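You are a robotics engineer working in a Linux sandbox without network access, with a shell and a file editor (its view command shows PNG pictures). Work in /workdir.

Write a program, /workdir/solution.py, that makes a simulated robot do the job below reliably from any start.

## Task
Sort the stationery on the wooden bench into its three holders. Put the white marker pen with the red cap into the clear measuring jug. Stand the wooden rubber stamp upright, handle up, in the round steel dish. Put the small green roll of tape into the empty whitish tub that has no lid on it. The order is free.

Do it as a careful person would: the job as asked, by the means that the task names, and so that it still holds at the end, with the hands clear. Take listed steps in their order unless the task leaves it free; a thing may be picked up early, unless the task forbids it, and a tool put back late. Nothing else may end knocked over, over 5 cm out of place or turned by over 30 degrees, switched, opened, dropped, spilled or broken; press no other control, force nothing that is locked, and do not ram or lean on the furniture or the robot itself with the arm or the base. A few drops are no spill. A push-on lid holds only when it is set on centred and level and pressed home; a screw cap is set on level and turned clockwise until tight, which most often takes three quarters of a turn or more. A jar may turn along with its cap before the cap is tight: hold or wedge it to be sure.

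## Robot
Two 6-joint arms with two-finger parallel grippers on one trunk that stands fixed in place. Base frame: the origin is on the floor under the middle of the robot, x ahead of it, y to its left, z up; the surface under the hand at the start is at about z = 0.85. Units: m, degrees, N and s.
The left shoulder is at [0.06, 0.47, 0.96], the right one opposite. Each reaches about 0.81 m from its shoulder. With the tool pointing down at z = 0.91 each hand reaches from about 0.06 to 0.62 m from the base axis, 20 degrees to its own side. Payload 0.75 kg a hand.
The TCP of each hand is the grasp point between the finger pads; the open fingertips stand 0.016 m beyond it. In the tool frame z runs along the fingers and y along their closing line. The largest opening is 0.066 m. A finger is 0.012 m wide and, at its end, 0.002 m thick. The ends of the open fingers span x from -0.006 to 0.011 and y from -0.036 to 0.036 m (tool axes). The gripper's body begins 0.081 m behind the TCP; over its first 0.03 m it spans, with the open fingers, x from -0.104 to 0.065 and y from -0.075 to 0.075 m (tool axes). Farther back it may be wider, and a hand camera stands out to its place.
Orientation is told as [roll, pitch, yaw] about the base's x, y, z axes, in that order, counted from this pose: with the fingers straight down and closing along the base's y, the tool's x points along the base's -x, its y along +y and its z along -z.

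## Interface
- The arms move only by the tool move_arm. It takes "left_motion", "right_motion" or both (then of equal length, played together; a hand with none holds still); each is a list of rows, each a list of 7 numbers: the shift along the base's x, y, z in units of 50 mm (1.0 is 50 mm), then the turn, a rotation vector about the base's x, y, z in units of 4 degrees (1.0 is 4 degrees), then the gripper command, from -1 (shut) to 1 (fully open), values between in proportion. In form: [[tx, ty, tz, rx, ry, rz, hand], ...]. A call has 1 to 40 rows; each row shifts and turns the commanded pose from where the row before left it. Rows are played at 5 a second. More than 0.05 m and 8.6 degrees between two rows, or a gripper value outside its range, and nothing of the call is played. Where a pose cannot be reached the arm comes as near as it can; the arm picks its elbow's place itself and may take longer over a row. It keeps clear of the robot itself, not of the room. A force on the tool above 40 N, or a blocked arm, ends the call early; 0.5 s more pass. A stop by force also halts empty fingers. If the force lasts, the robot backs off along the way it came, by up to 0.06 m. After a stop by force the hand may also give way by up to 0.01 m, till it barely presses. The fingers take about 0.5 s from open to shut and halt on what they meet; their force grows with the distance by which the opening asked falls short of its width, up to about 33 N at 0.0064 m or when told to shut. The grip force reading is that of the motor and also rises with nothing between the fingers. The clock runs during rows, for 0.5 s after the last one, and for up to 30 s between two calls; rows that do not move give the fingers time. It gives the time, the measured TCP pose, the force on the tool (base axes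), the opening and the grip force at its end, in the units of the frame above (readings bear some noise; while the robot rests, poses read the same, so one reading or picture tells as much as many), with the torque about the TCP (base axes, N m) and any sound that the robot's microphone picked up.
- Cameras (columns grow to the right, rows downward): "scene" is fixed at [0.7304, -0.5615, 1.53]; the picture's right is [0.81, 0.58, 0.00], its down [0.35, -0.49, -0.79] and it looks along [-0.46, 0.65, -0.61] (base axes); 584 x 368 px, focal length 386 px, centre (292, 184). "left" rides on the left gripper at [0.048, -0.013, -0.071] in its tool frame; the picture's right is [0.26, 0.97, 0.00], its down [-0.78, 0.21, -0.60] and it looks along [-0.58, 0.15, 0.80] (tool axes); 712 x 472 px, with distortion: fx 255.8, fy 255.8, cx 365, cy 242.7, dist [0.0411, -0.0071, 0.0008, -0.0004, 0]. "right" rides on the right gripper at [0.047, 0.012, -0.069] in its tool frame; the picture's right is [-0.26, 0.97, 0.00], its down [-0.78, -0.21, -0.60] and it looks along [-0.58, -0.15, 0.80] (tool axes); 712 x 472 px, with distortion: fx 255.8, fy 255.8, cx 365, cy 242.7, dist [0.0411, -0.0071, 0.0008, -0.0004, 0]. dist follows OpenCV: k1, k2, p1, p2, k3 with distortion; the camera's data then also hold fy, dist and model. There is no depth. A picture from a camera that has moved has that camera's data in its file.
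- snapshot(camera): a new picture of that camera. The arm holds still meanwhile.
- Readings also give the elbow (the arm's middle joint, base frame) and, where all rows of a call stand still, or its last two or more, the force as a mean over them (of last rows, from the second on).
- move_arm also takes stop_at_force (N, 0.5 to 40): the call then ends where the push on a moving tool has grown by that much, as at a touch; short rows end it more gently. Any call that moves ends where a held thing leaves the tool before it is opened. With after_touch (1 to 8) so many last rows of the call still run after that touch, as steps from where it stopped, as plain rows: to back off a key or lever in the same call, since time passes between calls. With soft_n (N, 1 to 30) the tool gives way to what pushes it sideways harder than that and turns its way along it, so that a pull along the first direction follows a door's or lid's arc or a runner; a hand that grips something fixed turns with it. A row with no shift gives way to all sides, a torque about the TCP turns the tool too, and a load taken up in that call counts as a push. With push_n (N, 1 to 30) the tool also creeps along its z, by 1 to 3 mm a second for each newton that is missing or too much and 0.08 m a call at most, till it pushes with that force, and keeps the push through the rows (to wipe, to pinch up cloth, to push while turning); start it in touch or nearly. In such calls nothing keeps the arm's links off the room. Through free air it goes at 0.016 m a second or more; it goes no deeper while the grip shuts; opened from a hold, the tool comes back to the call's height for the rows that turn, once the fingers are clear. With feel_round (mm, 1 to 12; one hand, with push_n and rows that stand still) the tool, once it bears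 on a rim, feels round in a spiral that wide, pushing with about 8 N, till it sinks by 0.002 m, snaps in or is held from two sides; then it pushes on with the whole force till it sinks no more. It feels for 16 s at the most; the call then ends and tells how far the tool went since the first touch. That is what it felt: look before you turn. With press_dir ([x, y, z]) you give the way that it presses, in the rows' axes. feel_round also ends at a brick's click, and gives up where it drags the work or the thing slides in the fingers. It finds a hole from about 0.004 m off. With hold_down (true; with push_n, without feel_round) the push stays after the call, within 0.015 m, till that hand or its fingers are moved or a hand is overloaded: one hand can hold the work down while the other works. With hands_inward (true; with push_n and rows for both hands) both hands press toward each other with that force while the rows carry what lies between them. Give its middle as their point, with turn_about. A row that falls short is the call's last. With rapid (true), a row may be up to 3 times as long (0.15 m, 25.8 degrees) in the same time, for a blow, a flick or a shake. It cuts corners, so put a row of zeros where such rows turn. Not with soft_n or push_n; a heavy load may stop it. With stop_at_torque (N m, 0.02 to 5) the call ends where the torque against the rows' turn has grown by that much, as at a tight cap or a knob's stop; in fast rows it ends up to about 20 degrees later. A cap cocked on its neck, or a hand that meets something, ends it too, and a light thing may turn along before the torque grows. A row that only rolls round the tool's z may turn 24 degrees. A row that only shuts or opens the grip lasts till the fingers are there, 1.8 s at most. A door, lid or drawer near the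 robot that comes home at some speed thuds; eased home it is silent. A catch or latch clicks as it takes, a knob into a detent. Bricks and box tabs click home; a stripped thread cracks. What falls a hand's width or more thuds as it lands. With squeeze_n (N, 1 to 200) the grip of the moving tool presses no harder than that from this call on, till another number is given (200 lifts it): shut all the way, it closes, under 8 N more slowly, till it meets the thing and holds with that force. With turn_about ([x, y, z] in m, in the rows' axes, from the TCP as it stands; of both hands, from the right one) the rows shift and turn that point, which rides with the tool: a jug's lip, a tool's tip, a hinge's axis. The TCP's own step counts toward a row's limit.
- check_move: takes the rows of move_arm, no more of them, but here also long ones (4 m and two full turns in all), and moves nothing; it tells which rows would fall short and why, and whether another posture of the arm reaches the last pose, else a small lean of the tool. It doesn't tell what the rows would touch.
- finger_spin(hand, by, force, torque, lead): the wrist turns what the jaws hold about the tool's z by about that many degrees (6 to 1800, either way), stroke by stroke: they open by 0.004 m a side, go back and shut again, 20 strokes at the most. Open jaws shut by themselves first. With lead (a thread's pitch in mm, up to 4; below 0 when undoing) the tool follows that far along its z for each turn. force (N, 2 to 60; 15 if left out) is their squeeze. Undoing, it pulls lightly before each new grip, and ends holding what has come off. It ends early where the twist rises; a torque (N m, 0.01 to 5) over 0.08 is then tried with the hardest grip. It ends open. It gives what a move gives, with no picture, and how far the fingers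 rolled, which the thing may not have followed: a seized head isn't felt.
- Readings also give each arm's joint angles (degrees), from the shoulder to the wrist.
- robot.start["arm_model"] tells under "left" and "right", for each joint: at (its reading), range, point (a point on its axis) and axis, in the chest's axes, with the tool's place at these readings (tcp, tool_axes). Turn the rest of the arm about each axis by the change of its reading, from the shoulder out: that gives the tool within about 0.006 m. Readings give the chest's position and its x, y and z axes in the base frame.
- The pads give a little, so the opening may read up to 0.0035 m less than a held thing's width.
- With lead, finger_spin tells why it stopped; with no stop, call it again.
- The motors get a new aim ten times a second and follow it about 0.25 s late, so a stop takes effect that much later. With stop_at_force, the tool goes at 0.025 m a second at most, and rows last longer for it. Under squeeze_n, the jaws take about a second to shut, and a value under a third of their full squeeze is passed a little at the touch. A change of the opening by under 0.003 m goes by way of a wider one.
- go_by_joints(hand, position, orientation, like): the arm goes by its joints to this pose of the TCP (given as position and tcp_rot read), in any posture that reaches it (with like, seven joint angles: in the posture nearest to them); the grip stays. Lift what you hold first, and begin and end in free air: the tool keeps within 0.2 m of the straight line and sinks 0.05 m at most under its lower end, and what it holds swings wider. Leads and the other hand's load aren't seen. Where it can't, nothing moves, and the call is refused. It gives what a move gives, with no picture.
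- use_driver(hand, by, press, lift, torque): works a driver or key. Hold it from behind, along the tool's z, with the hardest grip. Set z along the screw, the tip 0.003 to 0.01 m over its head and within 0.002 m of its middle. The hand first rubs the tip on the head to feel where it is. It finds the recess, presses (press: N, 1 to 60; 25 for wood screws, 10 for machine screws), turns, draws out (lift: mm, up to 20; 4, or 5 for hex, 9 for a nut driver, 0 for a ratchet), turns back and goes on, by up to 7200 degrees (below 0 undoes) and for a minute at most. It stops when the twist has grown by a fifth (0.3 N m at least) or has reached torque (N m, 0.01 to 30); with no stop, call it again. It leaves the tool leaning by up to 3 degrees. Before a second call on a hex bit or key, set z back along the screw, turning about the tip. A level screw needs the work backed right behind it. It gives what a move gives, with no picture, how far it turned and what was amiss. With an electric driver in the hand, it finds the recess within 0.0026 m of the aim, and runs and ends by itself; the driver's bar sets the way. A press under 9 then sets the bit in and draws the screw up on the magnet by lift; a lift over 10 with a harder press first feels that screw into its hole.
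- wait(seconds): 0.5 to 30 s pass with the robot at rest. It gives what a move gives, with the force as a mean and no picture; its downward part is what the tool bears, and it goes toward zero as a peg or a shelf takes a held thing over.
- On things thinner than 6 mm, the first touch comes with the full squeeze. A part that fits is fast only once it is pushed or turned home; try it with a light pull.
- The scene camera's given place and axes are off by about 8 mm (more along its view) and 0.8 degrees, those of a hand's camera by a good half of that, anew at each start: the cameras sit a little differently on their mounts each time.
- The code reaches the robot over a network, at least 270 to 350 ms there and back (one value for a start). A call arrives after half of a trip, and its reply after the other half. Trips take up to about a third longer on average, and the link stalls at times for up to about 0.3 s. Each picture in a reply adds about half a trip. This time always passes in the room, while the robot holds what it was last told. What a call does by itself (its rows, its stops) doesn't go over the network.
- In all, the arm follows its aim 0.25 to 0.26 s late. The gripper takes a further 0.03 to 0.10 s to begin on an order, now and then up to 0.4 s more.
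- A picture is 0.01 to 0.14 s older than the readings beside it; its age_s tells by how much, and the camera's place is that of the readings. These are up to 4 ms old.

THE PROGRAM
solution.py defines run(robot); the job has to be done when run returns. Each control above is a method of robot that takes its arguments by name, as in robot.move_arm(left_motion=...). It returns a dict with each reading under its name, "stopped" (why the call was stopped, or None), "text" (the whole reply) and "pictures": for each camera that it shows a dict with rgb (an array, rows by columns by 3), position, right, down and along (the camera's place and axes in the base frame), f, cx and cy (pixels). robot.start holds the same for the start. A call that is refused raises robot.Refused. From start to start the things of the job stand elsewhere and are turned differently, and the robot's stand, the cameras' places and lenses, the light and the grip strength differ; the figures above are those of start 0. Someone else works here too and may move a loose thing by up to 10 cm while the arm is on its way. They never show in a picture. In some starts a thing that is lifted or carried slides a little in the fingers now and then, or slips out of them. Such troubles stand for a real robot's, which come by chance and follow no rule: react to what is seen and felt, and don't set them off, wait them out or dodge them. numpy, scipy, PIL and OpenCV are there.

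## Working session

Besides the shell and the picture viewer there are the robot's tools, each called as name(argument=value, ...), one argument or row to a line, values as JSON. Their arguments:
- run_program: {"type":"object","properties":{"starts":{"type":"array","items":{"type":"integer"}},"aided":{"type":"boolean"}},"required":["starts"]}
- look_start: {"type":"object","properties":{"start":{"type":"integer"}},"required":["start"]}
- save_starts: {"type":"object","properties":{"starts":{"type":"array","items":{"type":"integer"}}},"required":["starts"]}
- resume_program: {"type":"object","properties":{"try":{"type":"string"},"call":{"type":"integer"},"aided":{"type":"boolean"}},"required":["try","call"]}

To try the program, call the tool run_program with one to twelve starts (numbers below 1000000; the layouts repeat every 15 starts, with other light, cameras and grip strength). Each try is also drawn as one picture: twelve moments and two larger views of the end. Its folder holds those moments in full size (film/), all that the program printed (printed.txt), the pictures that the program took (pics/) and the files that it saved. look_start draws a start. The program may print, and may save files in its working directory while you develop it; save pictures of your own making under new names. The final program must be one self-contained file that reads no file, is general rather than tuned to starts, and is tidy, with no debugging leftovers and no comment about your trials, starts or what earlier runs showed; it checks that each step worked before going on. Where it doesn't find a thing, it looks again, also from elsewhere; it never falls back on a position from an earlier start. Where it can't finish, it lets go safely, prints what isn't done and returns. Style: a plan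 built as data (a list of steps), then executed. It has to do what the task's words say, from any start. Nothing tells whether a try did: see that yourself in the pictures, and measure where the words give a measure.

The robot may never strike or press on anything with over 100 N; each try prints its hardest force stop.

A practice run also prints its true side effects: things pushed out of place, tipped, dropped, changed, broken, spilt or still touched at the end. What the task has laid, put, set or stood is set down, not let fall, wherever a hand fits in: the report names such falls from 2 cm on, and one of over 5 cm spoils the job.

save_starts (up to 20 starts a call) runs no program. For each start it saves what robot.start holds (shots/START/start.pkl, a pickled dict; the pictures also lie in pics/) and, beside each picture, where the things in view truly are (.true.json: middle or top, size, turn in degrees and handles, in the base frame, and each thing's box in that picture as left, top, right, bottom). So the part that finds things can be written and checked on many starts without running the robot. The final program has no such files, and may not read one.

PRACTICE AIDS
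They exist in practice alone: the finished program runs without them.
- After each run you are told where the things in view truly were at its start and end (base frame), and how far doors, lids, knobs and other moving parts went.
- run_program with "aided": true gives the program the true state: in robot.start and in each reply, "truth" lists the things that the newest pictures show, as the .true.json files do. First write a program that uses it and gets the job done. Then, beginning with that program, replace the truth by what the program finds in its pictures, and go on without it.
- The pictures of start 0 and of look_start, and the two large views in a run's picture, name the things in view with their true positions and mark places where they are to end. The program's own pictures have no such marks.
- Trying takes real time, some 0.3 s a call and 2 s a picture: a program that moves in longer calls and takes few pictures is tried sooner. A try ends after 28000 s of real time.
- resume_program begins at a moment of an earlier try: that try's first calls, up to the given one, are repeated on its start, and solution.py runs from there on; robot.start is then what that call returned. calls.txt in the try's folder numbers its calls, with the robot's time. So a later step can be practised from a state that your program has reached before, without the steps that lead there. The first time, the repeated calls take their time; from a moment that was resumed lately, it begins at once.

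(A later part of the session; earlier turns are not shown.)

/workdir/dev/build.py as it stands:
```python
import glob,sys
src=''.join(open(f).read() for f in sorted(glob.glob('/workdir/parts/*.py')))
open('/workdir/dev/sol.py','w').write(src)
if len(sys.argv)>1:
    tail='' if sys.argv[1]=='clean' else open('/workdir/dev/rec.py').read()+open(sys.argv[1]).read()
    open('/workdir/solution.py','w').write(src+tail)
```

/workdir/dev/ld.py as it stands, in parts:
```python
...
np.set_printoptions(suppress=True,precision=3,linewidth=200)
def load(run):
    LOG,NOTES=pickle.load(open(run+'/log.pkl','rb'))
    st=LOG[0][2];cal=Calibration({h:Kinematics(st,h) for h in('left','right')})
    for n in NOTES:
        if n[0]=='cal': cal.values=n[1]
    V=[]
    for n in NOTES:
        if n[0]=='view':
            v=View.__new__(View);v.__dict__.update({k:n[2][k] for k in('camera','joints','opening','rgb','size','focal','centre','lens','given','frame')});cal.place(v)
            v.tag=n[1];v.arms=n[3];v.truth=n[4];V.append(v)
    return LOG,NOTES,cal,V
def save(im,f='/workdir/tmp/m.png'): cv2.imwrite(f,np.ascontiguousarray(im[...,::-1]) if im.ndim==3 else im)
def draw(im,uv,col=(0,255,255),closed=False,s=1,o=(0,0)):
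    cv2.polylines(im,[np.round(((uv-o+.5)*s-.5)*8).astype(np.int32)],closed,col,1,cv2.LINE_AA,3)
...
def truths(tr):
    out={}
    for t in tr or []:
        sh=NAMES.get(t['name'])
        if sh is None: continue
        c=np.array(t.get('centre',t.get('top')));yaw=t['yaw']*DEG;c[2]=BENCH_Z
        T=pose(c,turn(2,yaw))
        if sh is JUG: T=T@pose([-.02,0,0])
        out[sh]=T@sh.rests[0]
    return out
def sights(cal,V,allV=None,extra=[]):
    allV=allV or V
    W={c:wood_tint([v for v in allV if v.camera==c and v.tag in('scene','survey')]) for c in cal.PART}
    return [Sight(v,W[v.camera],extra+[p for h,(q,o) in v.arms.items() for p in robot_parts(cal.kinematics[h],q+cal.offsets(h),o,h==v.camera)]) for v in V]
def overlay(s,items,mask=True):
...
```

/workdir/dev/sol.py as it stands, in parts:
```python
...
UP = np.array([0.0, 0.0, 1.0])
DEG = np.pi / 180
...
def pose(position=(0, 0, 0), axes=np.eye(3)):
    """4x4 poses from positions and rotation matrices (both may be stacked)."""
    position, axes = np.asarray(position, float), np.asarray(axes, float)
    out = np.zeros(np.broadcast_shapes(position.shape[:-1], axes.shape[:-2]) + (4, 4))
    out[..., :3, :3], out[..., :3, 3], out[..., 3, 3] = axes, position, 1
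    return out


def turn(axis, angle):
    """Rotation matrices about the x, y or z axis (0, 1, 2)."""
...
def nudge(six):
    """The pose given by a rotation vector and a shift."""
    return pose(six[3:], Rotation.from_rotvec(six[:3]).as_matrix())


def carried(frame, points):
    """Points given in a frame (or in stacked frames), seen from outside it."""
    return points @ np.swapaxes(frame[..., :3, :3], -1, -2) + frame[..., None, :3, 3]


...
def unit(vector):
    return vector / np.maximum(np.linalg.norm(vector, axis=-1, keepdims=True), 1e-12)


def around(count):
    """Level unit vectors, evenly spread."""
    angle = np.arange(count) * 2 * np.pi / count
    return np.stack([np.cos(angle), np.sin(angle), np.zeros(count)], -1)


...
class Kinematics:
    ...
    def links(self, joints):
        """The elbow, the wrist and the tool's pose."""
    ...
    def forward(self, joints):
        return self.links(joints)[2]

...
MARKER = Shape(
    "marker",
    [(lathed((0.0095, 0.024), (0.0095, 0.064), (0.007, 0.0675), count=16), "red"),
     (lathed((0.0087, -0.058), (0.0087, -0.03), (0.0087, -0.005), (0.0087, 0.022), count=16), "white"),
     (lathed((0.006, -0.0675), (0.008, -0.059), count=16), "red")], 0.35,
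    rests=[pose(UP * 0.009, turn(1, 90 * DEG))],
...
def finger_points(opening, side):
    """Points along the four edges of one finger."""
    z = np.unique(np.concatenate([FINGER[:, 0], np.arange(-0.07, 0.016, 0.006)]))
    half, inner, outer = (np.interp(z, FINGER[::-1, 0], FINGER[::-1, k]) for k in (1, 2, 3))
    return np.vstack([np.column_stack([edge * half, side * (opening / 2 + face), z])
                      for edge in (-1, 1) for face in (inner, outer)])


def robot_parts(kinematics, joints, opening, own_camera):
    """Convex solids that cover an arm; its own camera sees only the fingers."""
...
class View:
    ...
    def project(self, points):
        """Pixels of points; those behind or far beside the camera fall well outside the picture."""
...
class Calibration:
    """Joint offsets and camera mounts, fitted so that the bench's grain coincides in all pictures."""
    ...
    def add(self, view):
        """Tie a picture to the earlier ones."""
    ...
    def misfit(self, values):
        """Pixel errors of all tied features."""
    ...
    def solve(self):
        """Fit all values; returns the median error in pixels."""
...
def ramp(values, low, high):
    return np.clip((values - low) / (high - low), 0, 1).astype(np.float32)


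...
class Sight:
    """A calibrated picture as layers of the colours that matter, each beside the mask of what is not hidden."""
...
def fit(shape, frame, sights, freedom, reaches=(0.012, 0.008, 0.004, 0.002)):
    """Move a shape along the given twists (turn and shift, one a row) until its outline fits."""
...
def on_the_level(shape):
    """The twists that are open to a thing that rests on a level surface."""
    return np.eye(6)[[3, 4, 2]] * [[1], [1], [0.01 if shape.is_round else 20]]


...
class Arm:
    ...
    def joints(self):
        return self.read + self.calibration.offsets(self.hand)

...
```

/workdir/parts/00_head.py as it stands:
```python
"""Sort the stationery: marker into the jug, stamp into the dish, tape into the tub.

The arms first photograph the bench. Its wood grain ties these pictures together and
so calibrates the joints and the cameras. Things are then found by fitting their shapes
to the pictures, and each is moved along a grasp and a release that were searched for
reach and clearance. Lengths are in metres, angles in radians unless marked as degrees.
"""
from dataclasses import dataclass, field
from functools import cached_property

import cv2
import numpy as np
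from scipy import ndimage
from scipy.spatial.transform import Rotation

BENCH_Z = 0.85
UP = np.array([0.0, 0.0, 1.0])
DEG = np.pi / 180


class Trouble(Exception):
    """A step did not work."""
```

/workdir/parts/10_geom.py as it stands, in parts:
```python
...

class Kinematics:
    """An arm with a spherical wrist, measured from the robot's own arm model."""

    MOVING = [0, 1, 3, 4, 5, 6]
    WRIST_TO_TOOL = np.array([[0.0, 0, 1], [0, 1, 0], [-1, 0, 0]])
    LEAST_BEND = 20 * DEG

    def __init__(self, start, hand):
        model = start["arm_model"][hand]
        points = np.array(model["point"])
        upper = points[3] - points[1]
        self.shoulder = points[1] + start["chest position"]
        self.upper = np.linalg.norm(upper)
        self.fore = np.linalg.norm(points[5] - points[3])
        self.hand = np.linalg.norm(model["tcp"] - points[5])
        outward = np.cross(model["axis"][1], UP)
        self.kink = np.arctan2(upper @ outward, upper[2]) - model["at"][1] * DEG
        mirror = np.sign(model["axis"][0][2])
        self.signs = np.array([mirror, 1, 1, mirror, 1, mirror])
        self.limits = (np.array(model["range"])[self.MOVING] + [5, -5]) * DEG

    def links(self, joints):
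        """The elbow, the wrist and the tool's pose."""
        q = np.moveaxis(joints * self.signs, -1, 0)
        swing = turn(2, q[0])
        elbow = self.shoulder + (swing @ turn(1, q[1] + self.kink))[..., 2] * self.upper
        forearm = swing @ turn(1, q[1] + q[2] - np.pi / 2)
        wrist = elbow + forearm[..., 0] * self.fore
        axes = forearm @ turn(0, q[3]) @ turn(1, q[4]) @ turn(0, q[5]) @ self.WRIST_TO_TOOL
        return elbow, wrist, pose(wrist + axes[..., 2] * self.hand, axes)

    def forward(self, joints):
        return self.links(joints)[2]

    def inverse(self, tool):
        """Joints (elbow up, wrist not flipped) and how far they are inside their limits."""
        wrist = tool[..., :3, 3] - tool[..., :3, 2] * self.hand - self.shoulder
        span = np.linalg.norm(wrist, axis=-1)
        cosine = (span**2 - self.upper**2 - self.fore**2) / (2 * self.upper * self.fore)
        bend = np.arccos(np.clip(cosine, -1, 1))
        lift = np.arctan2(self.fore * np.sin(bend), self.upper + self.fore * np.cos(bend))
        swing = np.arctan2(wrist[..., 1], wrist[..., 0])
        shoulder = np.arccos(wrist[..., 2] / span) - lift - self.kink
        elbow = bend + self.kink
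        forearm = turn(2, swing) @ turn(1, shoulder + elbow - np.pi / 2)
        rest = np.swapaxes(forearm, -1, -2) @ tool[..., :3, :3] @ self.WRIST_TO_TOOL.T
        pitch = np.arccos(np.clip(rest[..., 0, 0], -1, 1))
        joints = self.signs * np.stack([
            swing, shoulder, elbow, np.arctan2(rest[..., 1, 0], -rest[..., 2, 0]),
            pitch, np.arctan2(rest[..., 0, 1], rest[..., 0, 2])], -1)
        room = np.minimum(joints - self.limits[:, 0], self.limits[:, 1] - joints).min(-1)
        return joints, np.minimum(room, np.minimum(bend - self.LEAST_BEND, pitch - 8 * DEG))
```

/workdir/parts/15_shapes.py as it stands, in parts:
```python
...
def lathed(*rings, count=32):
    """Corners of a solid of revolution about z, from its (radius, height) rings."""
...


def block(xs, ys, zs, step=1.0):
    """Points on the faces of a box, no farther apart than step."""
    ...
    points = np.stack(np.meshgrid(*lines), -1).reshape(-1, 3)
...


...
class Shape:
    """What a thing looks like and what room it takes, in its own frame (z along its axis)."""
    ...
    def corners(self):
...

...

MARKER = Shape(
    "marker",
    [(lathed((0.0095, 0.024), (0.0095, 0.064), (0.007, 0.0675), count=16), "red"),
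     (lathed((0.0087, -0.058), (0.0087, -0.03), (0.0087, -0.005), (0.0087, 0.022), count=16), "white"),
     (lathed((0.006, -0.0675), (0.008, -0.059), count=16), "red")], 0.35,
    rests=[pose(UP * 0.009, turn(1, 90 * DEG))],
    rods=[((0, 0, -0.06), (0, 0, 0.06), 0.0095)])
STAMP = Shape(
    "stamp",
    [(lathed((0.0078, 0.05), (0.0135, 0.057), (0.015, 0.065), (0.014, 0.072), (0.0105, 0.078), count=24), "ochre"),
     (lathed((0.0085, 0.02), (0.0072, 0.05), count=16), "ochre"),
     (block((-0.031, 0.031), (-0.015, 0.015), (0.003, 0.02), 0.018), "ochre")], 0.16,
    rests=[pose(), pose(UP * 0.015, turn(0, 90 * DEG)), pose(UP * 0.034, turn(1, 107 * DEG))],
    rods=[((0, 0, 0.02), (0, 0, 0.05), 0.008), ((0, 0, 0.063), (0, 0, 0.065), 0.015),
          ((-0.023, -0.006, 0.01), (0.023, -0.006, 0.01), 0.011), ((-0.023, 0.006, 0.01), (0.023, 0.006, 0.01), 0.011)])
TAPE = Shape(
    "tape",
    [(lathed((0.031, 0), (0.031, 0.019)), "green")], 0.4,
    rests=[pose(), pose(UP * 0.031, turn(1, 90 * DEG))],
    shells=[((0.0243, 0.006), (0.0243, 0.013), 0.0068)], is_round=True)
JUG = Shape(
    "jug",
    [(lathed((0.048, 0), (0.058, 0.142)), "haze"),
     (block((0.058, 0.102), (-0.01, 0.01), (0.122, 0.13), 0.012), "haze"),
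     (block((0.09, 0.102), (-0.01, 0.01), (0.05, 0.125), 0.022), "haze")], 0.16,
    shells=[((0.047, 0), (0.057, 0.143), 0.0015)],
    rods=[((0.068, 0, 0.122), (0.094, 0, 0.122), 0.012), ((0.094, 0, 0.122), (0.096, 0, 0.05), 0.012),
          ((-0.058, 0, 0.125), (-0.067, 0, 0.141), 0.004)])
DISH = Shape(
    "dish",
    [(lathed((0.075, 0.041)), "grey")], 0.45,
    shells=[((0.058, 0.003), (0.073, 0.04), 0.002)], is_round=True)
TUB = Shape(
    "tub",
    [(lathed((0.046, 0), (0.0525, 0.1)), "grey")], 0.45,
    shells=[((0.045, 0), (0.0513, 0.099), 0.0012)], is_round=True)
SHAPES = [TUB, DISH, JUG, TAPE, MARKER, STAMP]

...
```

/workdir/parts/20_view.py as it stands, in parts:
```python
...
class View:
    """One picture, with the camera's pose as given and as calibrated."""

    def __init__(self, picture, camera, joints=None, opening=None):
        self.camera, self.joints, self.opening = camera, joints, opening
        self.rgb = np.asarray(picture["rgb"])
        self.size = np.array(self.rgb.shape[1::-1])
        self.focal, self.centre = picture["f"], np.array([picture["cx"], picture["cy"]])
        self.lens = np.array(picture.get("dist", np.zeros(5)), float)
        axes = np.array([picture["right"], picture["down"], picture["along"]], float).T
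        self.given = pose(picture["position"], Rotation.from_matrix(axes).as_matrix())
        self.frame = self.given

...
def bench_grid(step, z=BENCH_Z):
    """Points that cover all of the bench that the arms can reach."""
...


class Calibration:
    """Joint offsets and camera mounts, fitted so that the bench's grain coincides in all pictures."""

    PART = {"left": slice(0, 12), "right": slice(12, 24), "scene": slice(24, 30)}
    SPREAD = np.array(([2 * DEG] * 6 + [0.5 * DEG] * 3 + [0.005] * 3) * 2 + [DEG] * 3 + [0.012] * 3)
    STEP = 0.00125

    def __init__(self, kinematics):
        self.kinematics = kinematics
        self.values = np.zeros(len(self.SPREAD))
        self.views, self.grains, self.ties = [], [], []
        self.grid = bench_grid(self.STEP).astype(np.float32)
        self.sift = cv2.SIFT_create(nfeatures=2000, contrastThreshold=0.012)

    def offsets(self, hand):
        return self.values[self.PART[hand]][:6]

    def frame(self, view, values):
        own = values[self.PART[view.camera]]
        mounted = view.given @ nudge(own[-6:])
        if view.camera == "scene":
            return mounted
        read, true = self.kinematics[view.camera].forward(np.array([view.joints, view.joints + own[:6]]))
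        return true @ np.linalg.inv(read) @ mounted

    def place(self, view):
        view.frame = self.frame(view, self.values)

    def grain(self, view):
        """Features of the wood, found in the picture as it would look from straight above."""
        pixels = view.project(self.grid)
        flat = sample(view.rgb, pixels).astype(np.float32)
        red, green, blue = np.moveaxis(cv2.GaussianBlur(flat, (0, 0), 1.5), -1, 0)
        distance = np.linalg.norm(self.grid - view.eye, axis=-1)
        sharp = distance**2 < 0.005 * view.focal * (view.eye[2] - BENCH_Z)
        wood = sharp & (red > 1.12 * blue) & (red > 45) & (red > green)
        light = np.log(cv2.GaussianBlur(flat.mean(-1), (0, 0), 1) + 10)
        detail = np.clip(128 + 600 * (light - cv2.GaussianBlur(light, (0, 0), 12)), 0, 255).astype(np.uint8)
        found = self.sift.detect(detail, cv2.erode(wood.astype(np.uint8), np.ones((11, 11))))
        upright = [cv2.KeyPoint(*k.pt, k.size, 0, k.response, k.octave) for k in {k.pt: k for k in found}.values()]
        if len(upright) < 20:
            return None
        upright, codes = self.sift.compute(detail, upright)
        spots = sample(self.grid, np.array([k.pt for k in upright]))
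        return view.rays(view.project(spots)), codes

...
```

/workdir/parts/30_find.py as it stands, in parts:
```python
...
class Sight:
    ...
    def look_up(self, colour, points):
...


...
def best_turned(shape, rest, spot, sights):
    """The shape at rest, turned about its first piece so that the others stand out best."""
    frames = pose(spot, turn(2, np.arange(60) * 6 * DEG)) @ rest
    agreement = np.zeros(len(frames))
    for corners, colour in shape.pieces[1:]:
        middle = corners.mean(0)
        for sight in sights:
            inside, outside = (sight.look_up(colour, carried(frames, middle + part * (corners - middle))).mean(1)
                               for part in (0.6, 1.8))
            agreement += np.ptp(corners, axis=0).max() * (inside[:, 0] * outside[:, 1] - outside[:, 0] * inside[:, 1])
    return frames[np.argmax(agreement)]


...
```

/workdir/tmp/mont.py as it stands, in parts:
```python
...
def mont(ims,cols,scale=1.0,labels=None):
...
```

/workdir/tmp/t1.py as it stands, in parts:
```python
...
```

```bash
cd /workdir && export OMP_NUM_THREADS=1 OPENBLAS_NUM_THREADS=1; python3 - <<'EOF'
p='parts/15_shapes.py';s=open(p).read()
a=s.index('MARKER = Shape(');b=s.index('SHAPES = ')
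s=s[:a]+'''MARKER = Shape(
    "marker",
    [(lathed((0.0095, 0.024), (0.0095, 0.0645), (0.007, 0.0678), count=16), "red"),
     (lathed((0.009, -0.058), (0.009, -0.03), (0.009, -0.005), (0.009, 0.02), count=16), "white"),
     (lathed((0.0068, -0.0665), (0.0078, -0.059), count=16), "red")], 0.35,
    rests=[pose(UP * 0.009, turn(1, 90 * DEG))],
    rods=[((0, 0, -0.06), (0, 0, 0.06), 0.0095)])
STAMP = Shape(
    "stamp",
    [(lathed((0.0072, 0.0485), (0.0135, 0.058), (0.015, 0.066), (0.0135, 0.073), (0.008, 0.078), count=24), "ochre"),
     (lathed((0.0082, 0.02), (0.0072, 0.0485), count=16), "ochre"),
     (block((-0.031, 0.031), (-0.0145, 0.0145), (0.0025, 0.02), 0.018), "ochre")], 0.16,
    rests=[pose(), pose(UP * 0.015, turn(0, 90 * DEG)), pose(UP * 0.034, turn(1, 107 * DEG))],
    rods=[((0, 0, 0.02), (0, 0, 0.05), 0.008), ((0, 0, 0.063), (0, 0, 0.065), 0.015),
          ((-0.023, -0.006, 0.01), (0.023, -0.006, 0.01), 0.011), ((-0.023, 0.006, 0.01), (0.023, 0.006, 0.01), 0.011)])
TAPE = Shape(
    "tape",
    [(lathed((0.031, 0), (0.031, 0.019)), "green")], 0.4,
    rests=[pose(), pose(UP * 0.031, turn(1, 90 * DEG))],
    shells=[((0.0243, 0.006), (0.0243, 0.013), 0.0068)], is_round=True)
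JUG = Shape(
    "jug",
    [(lathed((0.05, 0), (0.0603, 0.1445)), "haze"),
     (block((0.06, 0.096), (-0.01, 0.01), (0.122, 0.132), 0.012), "haze"),
     (block((0.09, 0.1), (-0.01, 0.01), (0.051, 0.122), 0.022), "haze")], 0.16,
    shells=[((0.0485, 0), (0.0587, 0.1435), 0.0015)],
    rods=[((0.07, 0, 0.122), (0.092, 0, 0.122), 0.012), ((0.092, 0, 0.122), (0.094, 0, 0.05), 0.012),
          ((-0.062, 0, 0.125), (-0.068, 0, 0.141), 0.004)])
DISH = Shape(
    "dish",
    [(lathed((0.0757, 0.0415)), "grey")], 0.45,
    shells=[((0.058, 0.003), (0.0735, 0.04), 0.002)], is_round=True)
TUB = Shape(
    "tub",
    [(lathed((0.0453, 0), (0.0532, 0.1)), "grey")], 0.45,
    shells=[((0.0443, 0), (0.0515, 0.099), 0.0012)], is_round=True)
'''+s[b:]
open(p,'w').write(s)
p='parts/30_find.py';s=open(p).read()
s=s.replace('''        middle = corners.mean(0)
        for sight in sights:
            inside, outside = (sight.look_up(colour, carried(frames, middle + part * (corners - middle))).mean(1)
                               for part in (0.6, 1.8))
            agreement += np.ptp(corners, axis=0).max() * (''','''        middle, size = corners.mean(0), np.ptp(corners, axis=0)
        cores = [carried(frames, middle + (corners - middle) * np.where(size == size.max(), 0.7, part))
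                 for part in (0.6, 1.9)]
        for sight in sights:
            inside, outside = (sight.look_up(colour, points).mean(1) for points in cores)
            agreement += size.max() * (''')
open(p,'w').write(s)
p='dev/ld.py';s=open(p).read()
s=s.replace('[-.02,0,0]','[-.016,0,0]')
open(p,'w').write(s)
EOF
python3 dev/build.py; python3 tmp/t1.py runs/006_start{0,1,2,5,6,7} runs/004_start3 > tmp/a.txt & python3 tmp/t1.py runs/006_start{8,9,10,11,12,13} runs/005_start4 > tmp/b.txt; wait; cat tmp/a.txt tmp/b.txt | grep -E "jug|stamp|dish" | sort -s -k1,1
```

```text
  dish    err   -2.7    2.0 yaw     0 score 0.68 seen 8.3 others [0.1, 0.08] t 0.4 
  dish    err   -0.3   -1.4 yaw     0 score 0.61 seen 9.2 others [0.11, 0.1] t 0.4 
  dish    err   -3.3   -3.3 yaw     0 score 0.59 seen 9.6 others [0.1, 0.07] t 0.4 
  dish    err   -5.1    1.2 yaw     0 score 0.59 seen 8.1 others [0.11, 0.09] t 0.4 
  dish    err   -2.8    4.1 yaw     0 score 0.69 seen 7.1 others [0.18, 0.12] t 0.5 
  dish    err   -3.5   -0.9 yaw     0 score 0.69 seen 8.7 others [0.11, 0.09] t 0.4 
  dish    err   -6.3   -1.6 yaw     0 score 0.68 seen 8.4 others [0.06, 0.06] t 0.4 
  dish    err    1.2    9.5 yaw     0 score 0.68 seen 8.5 others [0.11, 0.11] t 0.4 
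  dish    err    1.3   -2.4 yaw     0 score 0.70 seen 9.5 others [0.11, 0.08] t 0.4 
  dish    err   -1.7   -2.8 yaw     0 score 0.70 seen 8.3 others [0.11, 0.1] t 0.4 
  dish    err    0.7   -4.0 yaw     0 score 0.57 seen 9.0 others [0.12, 0.09] t 0.4 
  dish    err    2.9    3.7 yaw     0 score 0.62 seen 9.1 others [0.15, 0.08] t 0.4 
  dish    err    3.3    1.3 yaw     0 score 0.65 seen 8.7 others [0.11, 0.09] t 0.4 
  dish    err    1.5   -7.2 yaw     0 score 0.68 seen 9.1 others [0.11, 0.1] t 0.4 
  jug     err   -4.4    2.0 yaw   -97 score 0.29 seen 7.4 others [0.1] t 0.9 
  jug     err   -1.8   -0.8 yaw     1 score 0.30 seen 6.6 others [0.11, 0.09] t 0.9 
  jug     err   -1.1   -3.3 yaw    -1 score 0.27 seen 6.8 others [0.06] t 1.0 
  jug     err   -3.4    1.8 yaw    -1 score 0.27 seen 7.4 others [0.13, 0.1] t 1.1 
  jug     err   -5.0    3.5 yaw     0 score 0.24 seen 6.1 others [0.05] t 0.9 
  jug     err   -3.6   -0.3 yaw     1 score 0.28 seen 6.7 others [0.08, 0.07] t 0.9 
  jug     err   -3.9   -1.3 yaw     0 score 0.28 seen 7.7 others [0.11, 0.11] t 0.9 
  jug     err   -2.6    6.8 yaw     1 score 0.22 seen 6.5 others [0.09, 0.08] t 1.0 
  jug     err    2.1   -2.6 yaw     0 score 0.28 seen 6.5 others [0.09, 0.09] t 1.0 
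  jug     err   -0.3   -3.8 yaw     2 score 0.33 seen 7.5 others [0.08] t 1.1 
  jug     err    3.4   -3.8 yaw    -0 score 0.31 seen 7.7 others [0.07, 0.07] t 1.0 
  jug     err    3.6    3.4 yaw     0 score 0.29 seen 7.5 others [0.08, 0.06] t 0.9 
  jug     err    2.7    0.5 yaw     0 score 0.24 seen 8.7 others [0.08, 0.08] t 0.9 
  jug     err    4.2   -6.1 yaw    -2 score 0.30 seen 7.5 others [0.09, 0.09] t 0.9 
  stamp   err   -3.0    2.2 yaw     1 score 0.29 seen 6.3 others [0.1, 0.09] t 0.8 
  stamp   err   -0.7    0.1 yaw   179 score 0.34 seen 7.6 others [0.04, 0.03] t 0.7 
  stamp   err   -3.2   -1.0 yaw  -178 score 0.27 seen 7.6 others [0.11, 0.06] t 0.8 
  stamp   err   -5.0   -0.8 yaw     1 score 0.25 seen 6.6 others [0.12, 0.06] t 0.7 
  stamp   err   -2.2    4.1 yaw    -1 score 0.38 seen 7.5 others [0.04, 0.03] t 0.7 
  stamp   err   -4.8    0.0 yaw    -1 score 0.28 seen 6.7 others [0.15, 0.14] t 0.8 
  stamp   err   -6.3   -0.2 yaw  -180 score 0.33 seen 7.2 others [0.12, 0.09] t 0.7 
  stamp   err    1.2    4.4 yaw   180 score 0.37 seen 6.0 others [0.1, 0.09] t 0.7 
  stamp   err    1.7   -1.2 yaw   179 score 0.38 seen 7.6 others [0.08, 0.06] t 0.8 
  stamp   err   -0.8   -1.0 yaw    -1 score 0.24 seen 8.1 others [0.05, 0.05] t 0.7 
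  stamp   err   -0.1   -3.4 yaw   179 score 0.31 seen 7.3 others [0.06, 0.04] t 0.7 
  stamp   err    3.2    3.1 yaw     2 score 0.34 seen 7.8 others [0.06] t 0.7 
  stamp   err    3.5    0.3 yaw     1 score 0.26 seen 7.7 others [0.05, 0.03] t 0.7 
  stamp   err    3.8   -4.9 yaw    -0 score 0.30 seen 7.4 others [0.06, 0.04] t 0.7 
```

```bash
cd /workdir && export OMP_NUM_THREADS=1 OPENBLAS_NUM_THREADS=1; cat > tmp/t7.py <<'EOF'
import sys,time;sys.path.insert(0,'/workdir/dev')
from ld import *
class C2(Calibration):
    def setup(s,ex):
        s.SPREAD=np.concatenate([Calibration.SPREAD,ex,ex]);s.n=len(ex);s.values=np.concatenate([s.values[:30],np.zeros(2*len(ex))])
    def frame(s,view,values):
        own=values[s.PART[view.camera]];m=view.given@nudge(own[-6:])
        if view.camera=='scene': return m
        e=values[30:][:s.n] if view.camera=='left' else values[30+s.n:]
        K=s.kinematics[view.camera];el,wr,read=K.links(view.joints)
        out=unit((wr-K.shoulder)*[1,1,0]);hc=wr+.08*read[:3,2]
        t2=(.6*(el-K.shoulder)+.4*(wr-K.shoulder)+ (hc-K.shoulder))@out;t3=(.4*(wr-el)+(hc-el))@out;t5=np.hypot(*read[:2,2])*np.cos(view.joints[3])
        q=view.joints+own[:6]+np.array([0,e[6]*t2,e[7]*t3,0,e[8]*t5,0])
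        true=pose(K.shoulder)@nudge(e[:6])@pose(-K.shoulder)@K.forward(q)
        return true@np.linalg.inv(read)@m
for run in sys.argv[1:]:
    LOG,NOTES,cal,V=load('runs/'+run);tr=truths(LOG[0][2]['truth'])
    c=C2(cal.kinematics);c.values=cal.values.copy();z=1e-7;c.setup(np.full(9,z))
    for v in V[:13]: c.add(v)
    for name,ex in(('none',[z]*9),('shift',[z]*3+[.005]*3+[z]*3),('tilt',[.01]*2+[z]*7),('sag',[z]*6+[.02]*3),('all',[.01,.01,z]+[.005]*3+[.02]*3)):
        c.setup(np.array(ex));c.solve();r=c.solve();e=c.misfit(c.values)
        S=sights(c,V[:13])
        err=[np.round((fit(sh,tr[sh],S,on_the_level(sh)).frame-tr[sh])[:2,3]*1000,1).tolist() for sh in(TAPE,MARKER,DISH)]
        print(run,name,round(r,3),round(np.log1p((e/.5)**2).sum()),err,np.round(c.values[30:]*1000,1)[np.tile(np.array(ex)>1e-6,2)],flush=True)
EOF
python3 tmp/t7.py 006_start8 006_start7 > tmp/a.txt & python3 tmp/t7.py 005_start4 004_start3 > tmp/b.txt; wait; cat tmp/a.txt tmp/b.txt
```

```text
006_start8 none 0.142 1868 [[6.2, 5.4], [-0.6, 5.5], [0.9, 9.2]] []
006_start8 shift 0.135 1739 [[4.2, 5.0], [-1.2, 5.1], [-0.3, 8.3]] [ 1.9  0.2 -2.  -1.7  0.8 -1.8]
006_start8 tilt 0.115 1328 [[4.1, 4.1], [-2.2, 5.5], [-0.7, 8.4]] [ 1.5  2.8 -1.6  9.8]
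006_start8 sag 0.129 1604 [[5.9, 5.4], [-0.5, 5.8], [1.0, 9.5]] [-0.5 -4.2 -3.8 -8.3 -1.5 -3.2]
006_start8 all 0.113 1292 [[3.5, 3.9], [-1.7, 5.5], [-0.6, 7.4]] [ 0.9  2.4  1.7  0.4 -0.6 -0.5 -4.6 -1.3 -2.1  9.  -1.5  0.3  0.7 -3.4 -0.7 -0.8]
006_start7 none 0.125 1431 [[-3.4, -0.7], [-4.2, 0.3], [-3.4, -1.2]] []
006_start7 shift 0.125 1399 [[-3.7, 0.1], [-5.3, 1.1], [-4.0, 0.4]] [-1.   0.5 -0.8  0.6 -0.1 -0.1]
006_start7 tilt 0.111 1190 [[-3.2, -0.0], [-4.0, 1.0], [-2.8, -1.1]] [ 5.  -0.3  3.3  1. ]
006_start7 sag 0.115 1307 [[-3.5, -0.1], [-3.8, 1.3], [-3.3, -1.0]] [ 3.7 -3.4 -6.9  1.4  0.9 -6.8]
006_start7 all 0.108 1186 [[-3.2, 1.1], [-4.2, 2.1], [-3.1, 0.5]] [ 4.5 -0.5 -1.3  0.3  0.3 -1.5 -3.1 -4.9  2.7  0.2  0.8  0.4 -0.5  1.2  0.9 -4.2]
005_start4 none 0.127 1532 [[0.4, -3.2], [2.8, -5.4], [1.8, -7.4]] []
005_start4 shift 0.126 1489 [[0.8, -1.1], [1.6, -2.9], [1.2, -3.8]] [-1.7  1.1 -1.9  1.6  0.7  0.6]
005_start4 tilt 0.12 1381 [[-0.2, -2.9], [2.0, -4.4], [0.9, -6.5]] [ 1.6  5.1  2.7 -0.1]
005_start4 sag 0.125 1489 [[0.2, -2.9], [2.9, -5.2], [1.5, -7.3]] [-4.7  0.2 -5.6  3.9  0.8 -2.2]
005_start4 all 0.118 1322 [[0.1, -1.1], [0.9, -2.6], [0.6, -3.6]] [ 0.1  4.5 -1.6  0.9 -1.2 -1.7  0.  -3.8  4.1  0.5  1.7  0.8 -0.7  3.9  0.3  1.4]
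004_start3 none 0.167 2084 [[-6.8, 0.0], [-5.8, -1.6], [-6.4, -1.6]] []
004_start3 shift 0.146 1737 [[-6.4, 1.8], [-7.2, 1.3], [-6.2, 1.7]] [-0.9  1.9 -2.6  0.9 -1.   2.8]
004_start3 tilt 0.121 1356 [[-6.6, 1.0], [-7.2, -0.1], [-7.0, 1.2]] [ 4.1  7.4 -1.4 -6.5]
004_start3 sag 0.154 1874 [[-6.6, 0.2], [-5.7, -1.2], [-6.3, -1.5]] [-3.3 -6.2 -3.7  3.2 -2.8  5.8]
004_start3 all 0.114 1260 [[-6.3, 1.7], [-7.9, 1.2], [-6.9, 2.9]] [ 2.2  6.3 -0.4  1.1 -1.7  0.3 -5.2 -0.1 -1.1 -6.2  0.6 -0.6  1.1 -0.8 -2.6  0.2]
```

```bash
cd /workdir && export OMP_NUM_THREADS=1 OPENBLAS_NUM_THREADS=1; python3 - <<'EOF'
p='parts/10_geom.py';s=open(p).read()
a=s.index('class Kinematics')
s=s[:a]+'''class Kinematics:
    """An arm with a spherical wrist, measured from the robot's own arm model."""

    MOVING = [0, 1, 3, 4, 5, 6]
    WRIST_TO_TOOL = np.array([[0.0, 0, 1], [0, 1, 0], [-1, 0, 0]])
    LEAST_BEND = 20 * DEG

    def __init__(self, start, hand):
        model = start["arm_model"][hand]
        points = np.array(model["point"])
        upper = points[3] - points[1]
        self.base = pose(points[1] + start["chest position"])
        self.offsets = np.zeros(6)
        self.upper = np.linalg.norm(upper)
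        self.fore = np.linalg.norm(points[5] - points[3])
        self.hand = np.linalg.norm(model["tcp"] - points[5])
        outward = np.cross(model["axis"][1], UP)
        self.kink = np.arctan2(upper @ outward, upper[2]) - model["at"][1] * DEG
        mirror = np.sign(model["axis"][0][2])
        self.signs = np.array([mirror, 1, 1, mirror, 1, mirror])
        self.limits = (np.array(model["range"])[self.MOVING] + [5, -5]) * DEG

    @property
    def shoulder(self):
        return self.base[:3, 3]

    def corrected(self, offsets, twist):
        """The same arm with offsets on its joint readings and a slightly displaced base."""
        arm = copy(self)
        arm.offsets, arm.base = offsets, self.base @ nudge(twist)
        return arm

    def links(self, joints):
        """The elbow, the wrist and the tool's pose."""
        q = np.moveaxis((joints + self.offsets) * self.signs, -1, 0)
        swing = self.base[:3, :3] @ turn(2, q[0])
        elbow = self.shoulder + (swing @ turn(1, q[1] + self.kink))[..., 2] * self.upper
        forearm = swing @ turn(1, q[1] + q[2] - np.pi / 2)
        wrist = elbow + forearm[..., 0] * self.fore
        axes = forearm @ turn(0, q[3]) @ turn(1, q[4]) @ turn(0, q[5]) @ self.WRIST_TO_TOOL
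        return elbow, wrist, pose(wrist + axes[..., 2] * self.hand, axes)

    def forward(self, joints):
        return self.links(joints)[2]

    def inverse(self, tool):
        """Joints (elbow up, wrist not flipped) and how far they are inside their limits."""
        tool = np.linalg.inv(self.base) @ tool
        wrist = tool[..., :3, 3] - tool[..., :3, 2] * self.hand
        span = np.linalg.norm(wrist, axis=-1)
        cosine = (span**2 - self.upper**2 - self.fore**2) / (2 * self.upper * self.fore)
        bend = np.arccos(np.clip(cosine, -1, 1))
        lift = np.arctan2(self.fore * np.sin(bend), self.upper + self.fore * np.cos(bend))
        swing = np.arctan2(wrist[..., 1], wrist[..., 0])
        shoulder = np.arccos(wrist[..., 2] / span) - lift - self.kink
        elbow = bend + self.kink
        forearm = turn(2, swing) @ turn(1, shoulder + elbow - np.pi / 2)
        rest = np.swapaxes(forearm, -1, -2) @ tool[..., :3, :3] @ self.WRIST_TO_TOOL.T
        pitch = np.arccos(np.clip(rest[..., 0, 0], -1, 1))
        joints = self.signs * np.stack([
            swing, shoulder, elbow, np.arctan2(rest[..., 1, 0], -rest[..., 2, 0]),
            pitch, np.arctan2(rest[..., 0, 1], rest[..., 0, 2])], -1) - self.offsets
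        room = np.minimum(joints - self.limits[:, 0], self.limits[:, 1] - joints).min(-1)
        stretch = 3 * (np.cos(self.LEAST_BEND) - cosine)
        return joints, np.minimum(room, np.minimum(stretch, pitch - 8 * DEG))
'''
open(p,'w').write(s)
p='parts/00_head.py';s=open(p).read()
s=s.replace('from dataclasses','from copy import copy\nfrom dataclasses')
open(p,'w').write(s)
p='parts/20_view.py';s=open(p).read()
a=s.index('class Calibration');b=s.index('    def grain(')
s=s[:a]+'''class Calibration:
    """Joint offsets, arm bases and camera mounts, fitted so that the bench's grain coincides in all pictures."""

    PART = {"left": slice(0, 18), "right": slice(18, 36), "scene": slice(36, 42)}
    SPREAD = np.array(([2 * DEG] * 6 + [0.5 * DEG] * 3 + [0.003] * 3 + [0.5 * DEG] * 3 + [0.005] * 3) * 2
                      + [DEG] * 3 + [0.012] * 3)
    STEP = 0.00125

    def __init__(self, start):
        self.nominal = {hand: Kinematics(start, hand) for hand in HANDS}
        self.values = np.zeros(len(self.SPREAD))
        self.views, self.grains, self.ties = [], [], []
        self.grid = bench_grid(self.STEP).astype(np.float32)
        self.sift = cv2.SIFT_create(nfeatures=2000, contrastThreshold=0.012)

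    def arm(self, hand, values=None):
        """The arm as it truly is."""
        own = (self.values if values is None else values)[self.PART[hand]]
        return self.nominal[hand].corrected(own[:6], own[6:12])

    def frame(self, view, values):
        mounted = view.given @ nudge(values[self.PART[view.camera]][-6:])
        if view.camera == "scene":
            return mounted
        joints = view.arms[view.camera][0]
        read = self.nominal[view.camera].forward(joints)
        return self.arm(view.camera, values).forward(joints) @ np.linalg.inv(read) @ mounted

    def place(self, view):
        view.frame = self.frame(view, self.values)

'''+s[b:]
s=s.replace('''    def __init__(self, picture, camera, joints=None, opening=None):
        self.camera, self.joints, self.opening = camera, joints, opening
''','''    def __init__(self, picture, camera, arms):
        self.camera, self.arms = camera, arms    # arms: each hand's joints and opening
''')
open(p,'w').write(s)
p='parts/00_head.py';s=open(p).read()
s=s.replace('BENCH_Z = ','HANDS = ("left", "right")\nBENCH_Z = ')
open(p,'w').write(s)
p='dev/ld.py';s=open(p).read()
a=s.index('def load');b=s.index('def save')
s=s[:a]+'''import os
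def load(run):
    LOG,NOTES=pickle.load(open(run+'/log.pkl','rb'))
    st=LOG[0][2];cal=Calibration(st)
    V=[]
    for n in NOTES:
        if n[0]=='view':
            v=View.__new__(View);v.__dict__.update({k:n[2][k] for k in('camera','rgb','size','focal','centre','lens','given','frame')})
            v.tag=n[1];v.arms=n[3];v.truth=n[4];V.append(v)
    vals=[n[1] for n in NOTES if n[0]=='cal' and len(n[1])==42]
    if vals: cal.values=vals[-1]
    elif os.path.exists(run+'/cal42.npy'): cal.values=np.load(run+'/cal42.npy')
    else:
        for v in V[:13]: cal.add(v)
        print('recal',run,cal.solve());np.save(run+'/cal42.npy',cal.values)
    for v in V: cal.place(v)
    return LOG,NOTES,cal,V
'''+s[b:]
s=s.replace('robot_parts(cal.kinematics[h],q+cal.offsets(h),o','robot_parts(cal.arm(h),q,o')
open(p,'w').write(s)
EOF
python3 dev/build.py
cat > tmp/t8.py <<'EOF'
import sys,time;sys.path.insert(0,'/workdir/dev')
from ld import *
for run in sys.argv[1:]:
    LOG,NOTES,cal,V=load(run)
    for h in HANDS:
        vs=[v for v in V[:13] if v.camera==h];v=vs[0];q,o=v.arms[h];T=cal.arm(h).forward(q)
        dark=1-ramp(np.sort([u.rgb[...,0] for u in vs],0)[-2].astype(np.float32),70,130)
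        s=Sight(v,np.zeros(3),[]);s.layers['d']=np.dstack([dark,s.free]);out=[]
        for side in(-1,1):
            P=finger_points(o,side);P=P[P[:,2]>-.012]
            sh=Shape('f',[(P,'d')],0);sh.__dict__['spacing']=.001
            fr=np.hstack([np.zeros((2,3)),v.frame[:3,:2].T])
            f=fit(sh,T,[s],fr,(.004,.002,.001,.001))
            out+=list(v.frame[:3,:2].T@(f.frame-T)[:3,3]*1000)+[f.score]
        print(h,run[9:],*np.round(out,2))
EOF
python3 tmp/t8.py runs/006_start{0,1,2,5,6,7} runs/004_start3 > tmp/a.txt & python3 tmp/t8.py runs/006_start{8,9,10,11,12,13} runs/005_start4 > tmp/b.txt; wait; cat tmp/a.txt tmp/b.txt | sort -s -k1,1 | column -t
```

```text
bash: column: command not found
```

```bash
cd /workdir && cat tmp/a.txt tmp/b.txt | sort -s -k1,1
```

```text
left start0 -0.13 0.21 0.52 2.73 1.22 0.54
left start1 -0.46 -1.72 0.52 0.92 -1.02 0.55
left start2 0.38 -1.72 0.53 2.33 -0.91 0.56
left start5 -2.07 -0.17 0.49 0.79 0.15 0.51
left start6 -2.28 -1.62 0.52 0.84 -0.91 0.55
left start7 1.76 0.88 0.54 3.68 1.4 0.56
left start3 0.81 0.51 0.53 3.21 1.58 0.56
left start8 -1.65 0.47 0.54 1.65 1.19 0.56
left start9 -0.53 -1.41 0.53 2.46 -0.83 0.56
left start10 0.88 -2.45 0.44 2.32 -1.06 0.5
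left start11 -0.6 -2.03 0.51 2.96 -0.76 0.54
left start12 -0.42 -0.49 0.54 1.2 0.0 0.56
left start13 0.49 -1.35 0.47 4.17 -0.18 0.5
left start4 -0.34 1.19 0.53 2.66 2.29 0.53
recal runs/006_start0 0.11167022128474338
recal runs/006_start1 0.11455632605138452
recal runs/006_start2 0.11576201833781238
recal runs/006_start5 0.13587490345960748
recal runs/006_start6 0.12154595001363547
recal runs/006_start7 0.11115326426736785
recal runs/004_start3 0.1172865421887068
recal runs/006_start8 0.11631238013376223
recal runs/006_start9 0.12844636002893017
recal runs/006_start10 0.0916542911168418
recal runs/006_start11 0.12130920660070527
recal runs/006_start12 0.13098283544181222
recal runs/006_start13 0.1257358656875993
recal runs/005_start4 0.11601683592530469
right start0 -1.42 0.6 0.57 0.21 -0.45 0.55
right start1 -0.68 -0.56 0.53 1.71 -2.0 0.5
right start2 -1.32 0.64 0.53 1.84 -1.45 0.51
right start5 -2.01 -0.22 0.51 0.62 -1.15 0.47
right start6 -2.97 0.45 0.5 0.01 -1.41 0.43
right start7 -1.72 -0.46 0.55 0.54 -1.02 0.5
right start3 -2.93 1.09 0.56 -0.32 0.08 0.54
right start8 -2.9 0.34 0.51 -0.33 -0.85 0.46
right start9 -1.56 0.46 0.54 0.87 -0.56 0.51
right start10 -1.19 1.1 0.44 1.81 -0.66 0.33
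right start11 -1.14 -0.21 0.53 1.66 -1.3 0.5
right start12 -2.36 0.06 0.54 0.23 -0.69 0.51
right start13 -3.36 1.81 0.47 0.43 0.8 0.38
right start4 -2.15 1.08 0.48 -0.1 0.15 0.41
```

```bash
cd /workdir && export OMP_NUM_THREADS=1 OPENBLAS_NUM_THREADS=1; cat > tmp/t9.py <<'EOF'
import sys,time;sys.path.insert(0,'/workdir/dev')
from ld import *
LOG,NOTES,cal,V=load('runs/006_start7')
ims=[]
X,Z=float(sys.argv[1]),float(sys.argv[2])
for i in(0,6,14,15):
    v=V[i];s=1.3;im=cv2.resize(np.clip(255*(v.rgb/255.)**.55,0,255).astype(np.uint8),None,fx=s,fy=s,interpolation=cv2.INTER_CUBIC);print(v.eye)
    y=np.linspace(-.6,.6,30)
    draw(im,v.project(np.column_stack([y*0+X,y,y*0+Z])),(0,255,255),s=s)
    for sg in(-1,1):
        for r,z in((.075,.92),(.11,.87)):
            draw(im,v.project(around(32)*r+[.06,.47*sg,z]),(255,0,0),True,s=s)
    ims.append(im)
save(mont(ims,2,1))
EOF
python3 tmp/t9.py .18 .86
```

```text
[ 0.932 -0.484  1.615]
[0.405 0.69  1.315]
[0.362 0.506 1.3  ]
[ 0.354 -0.511  1.295]
```

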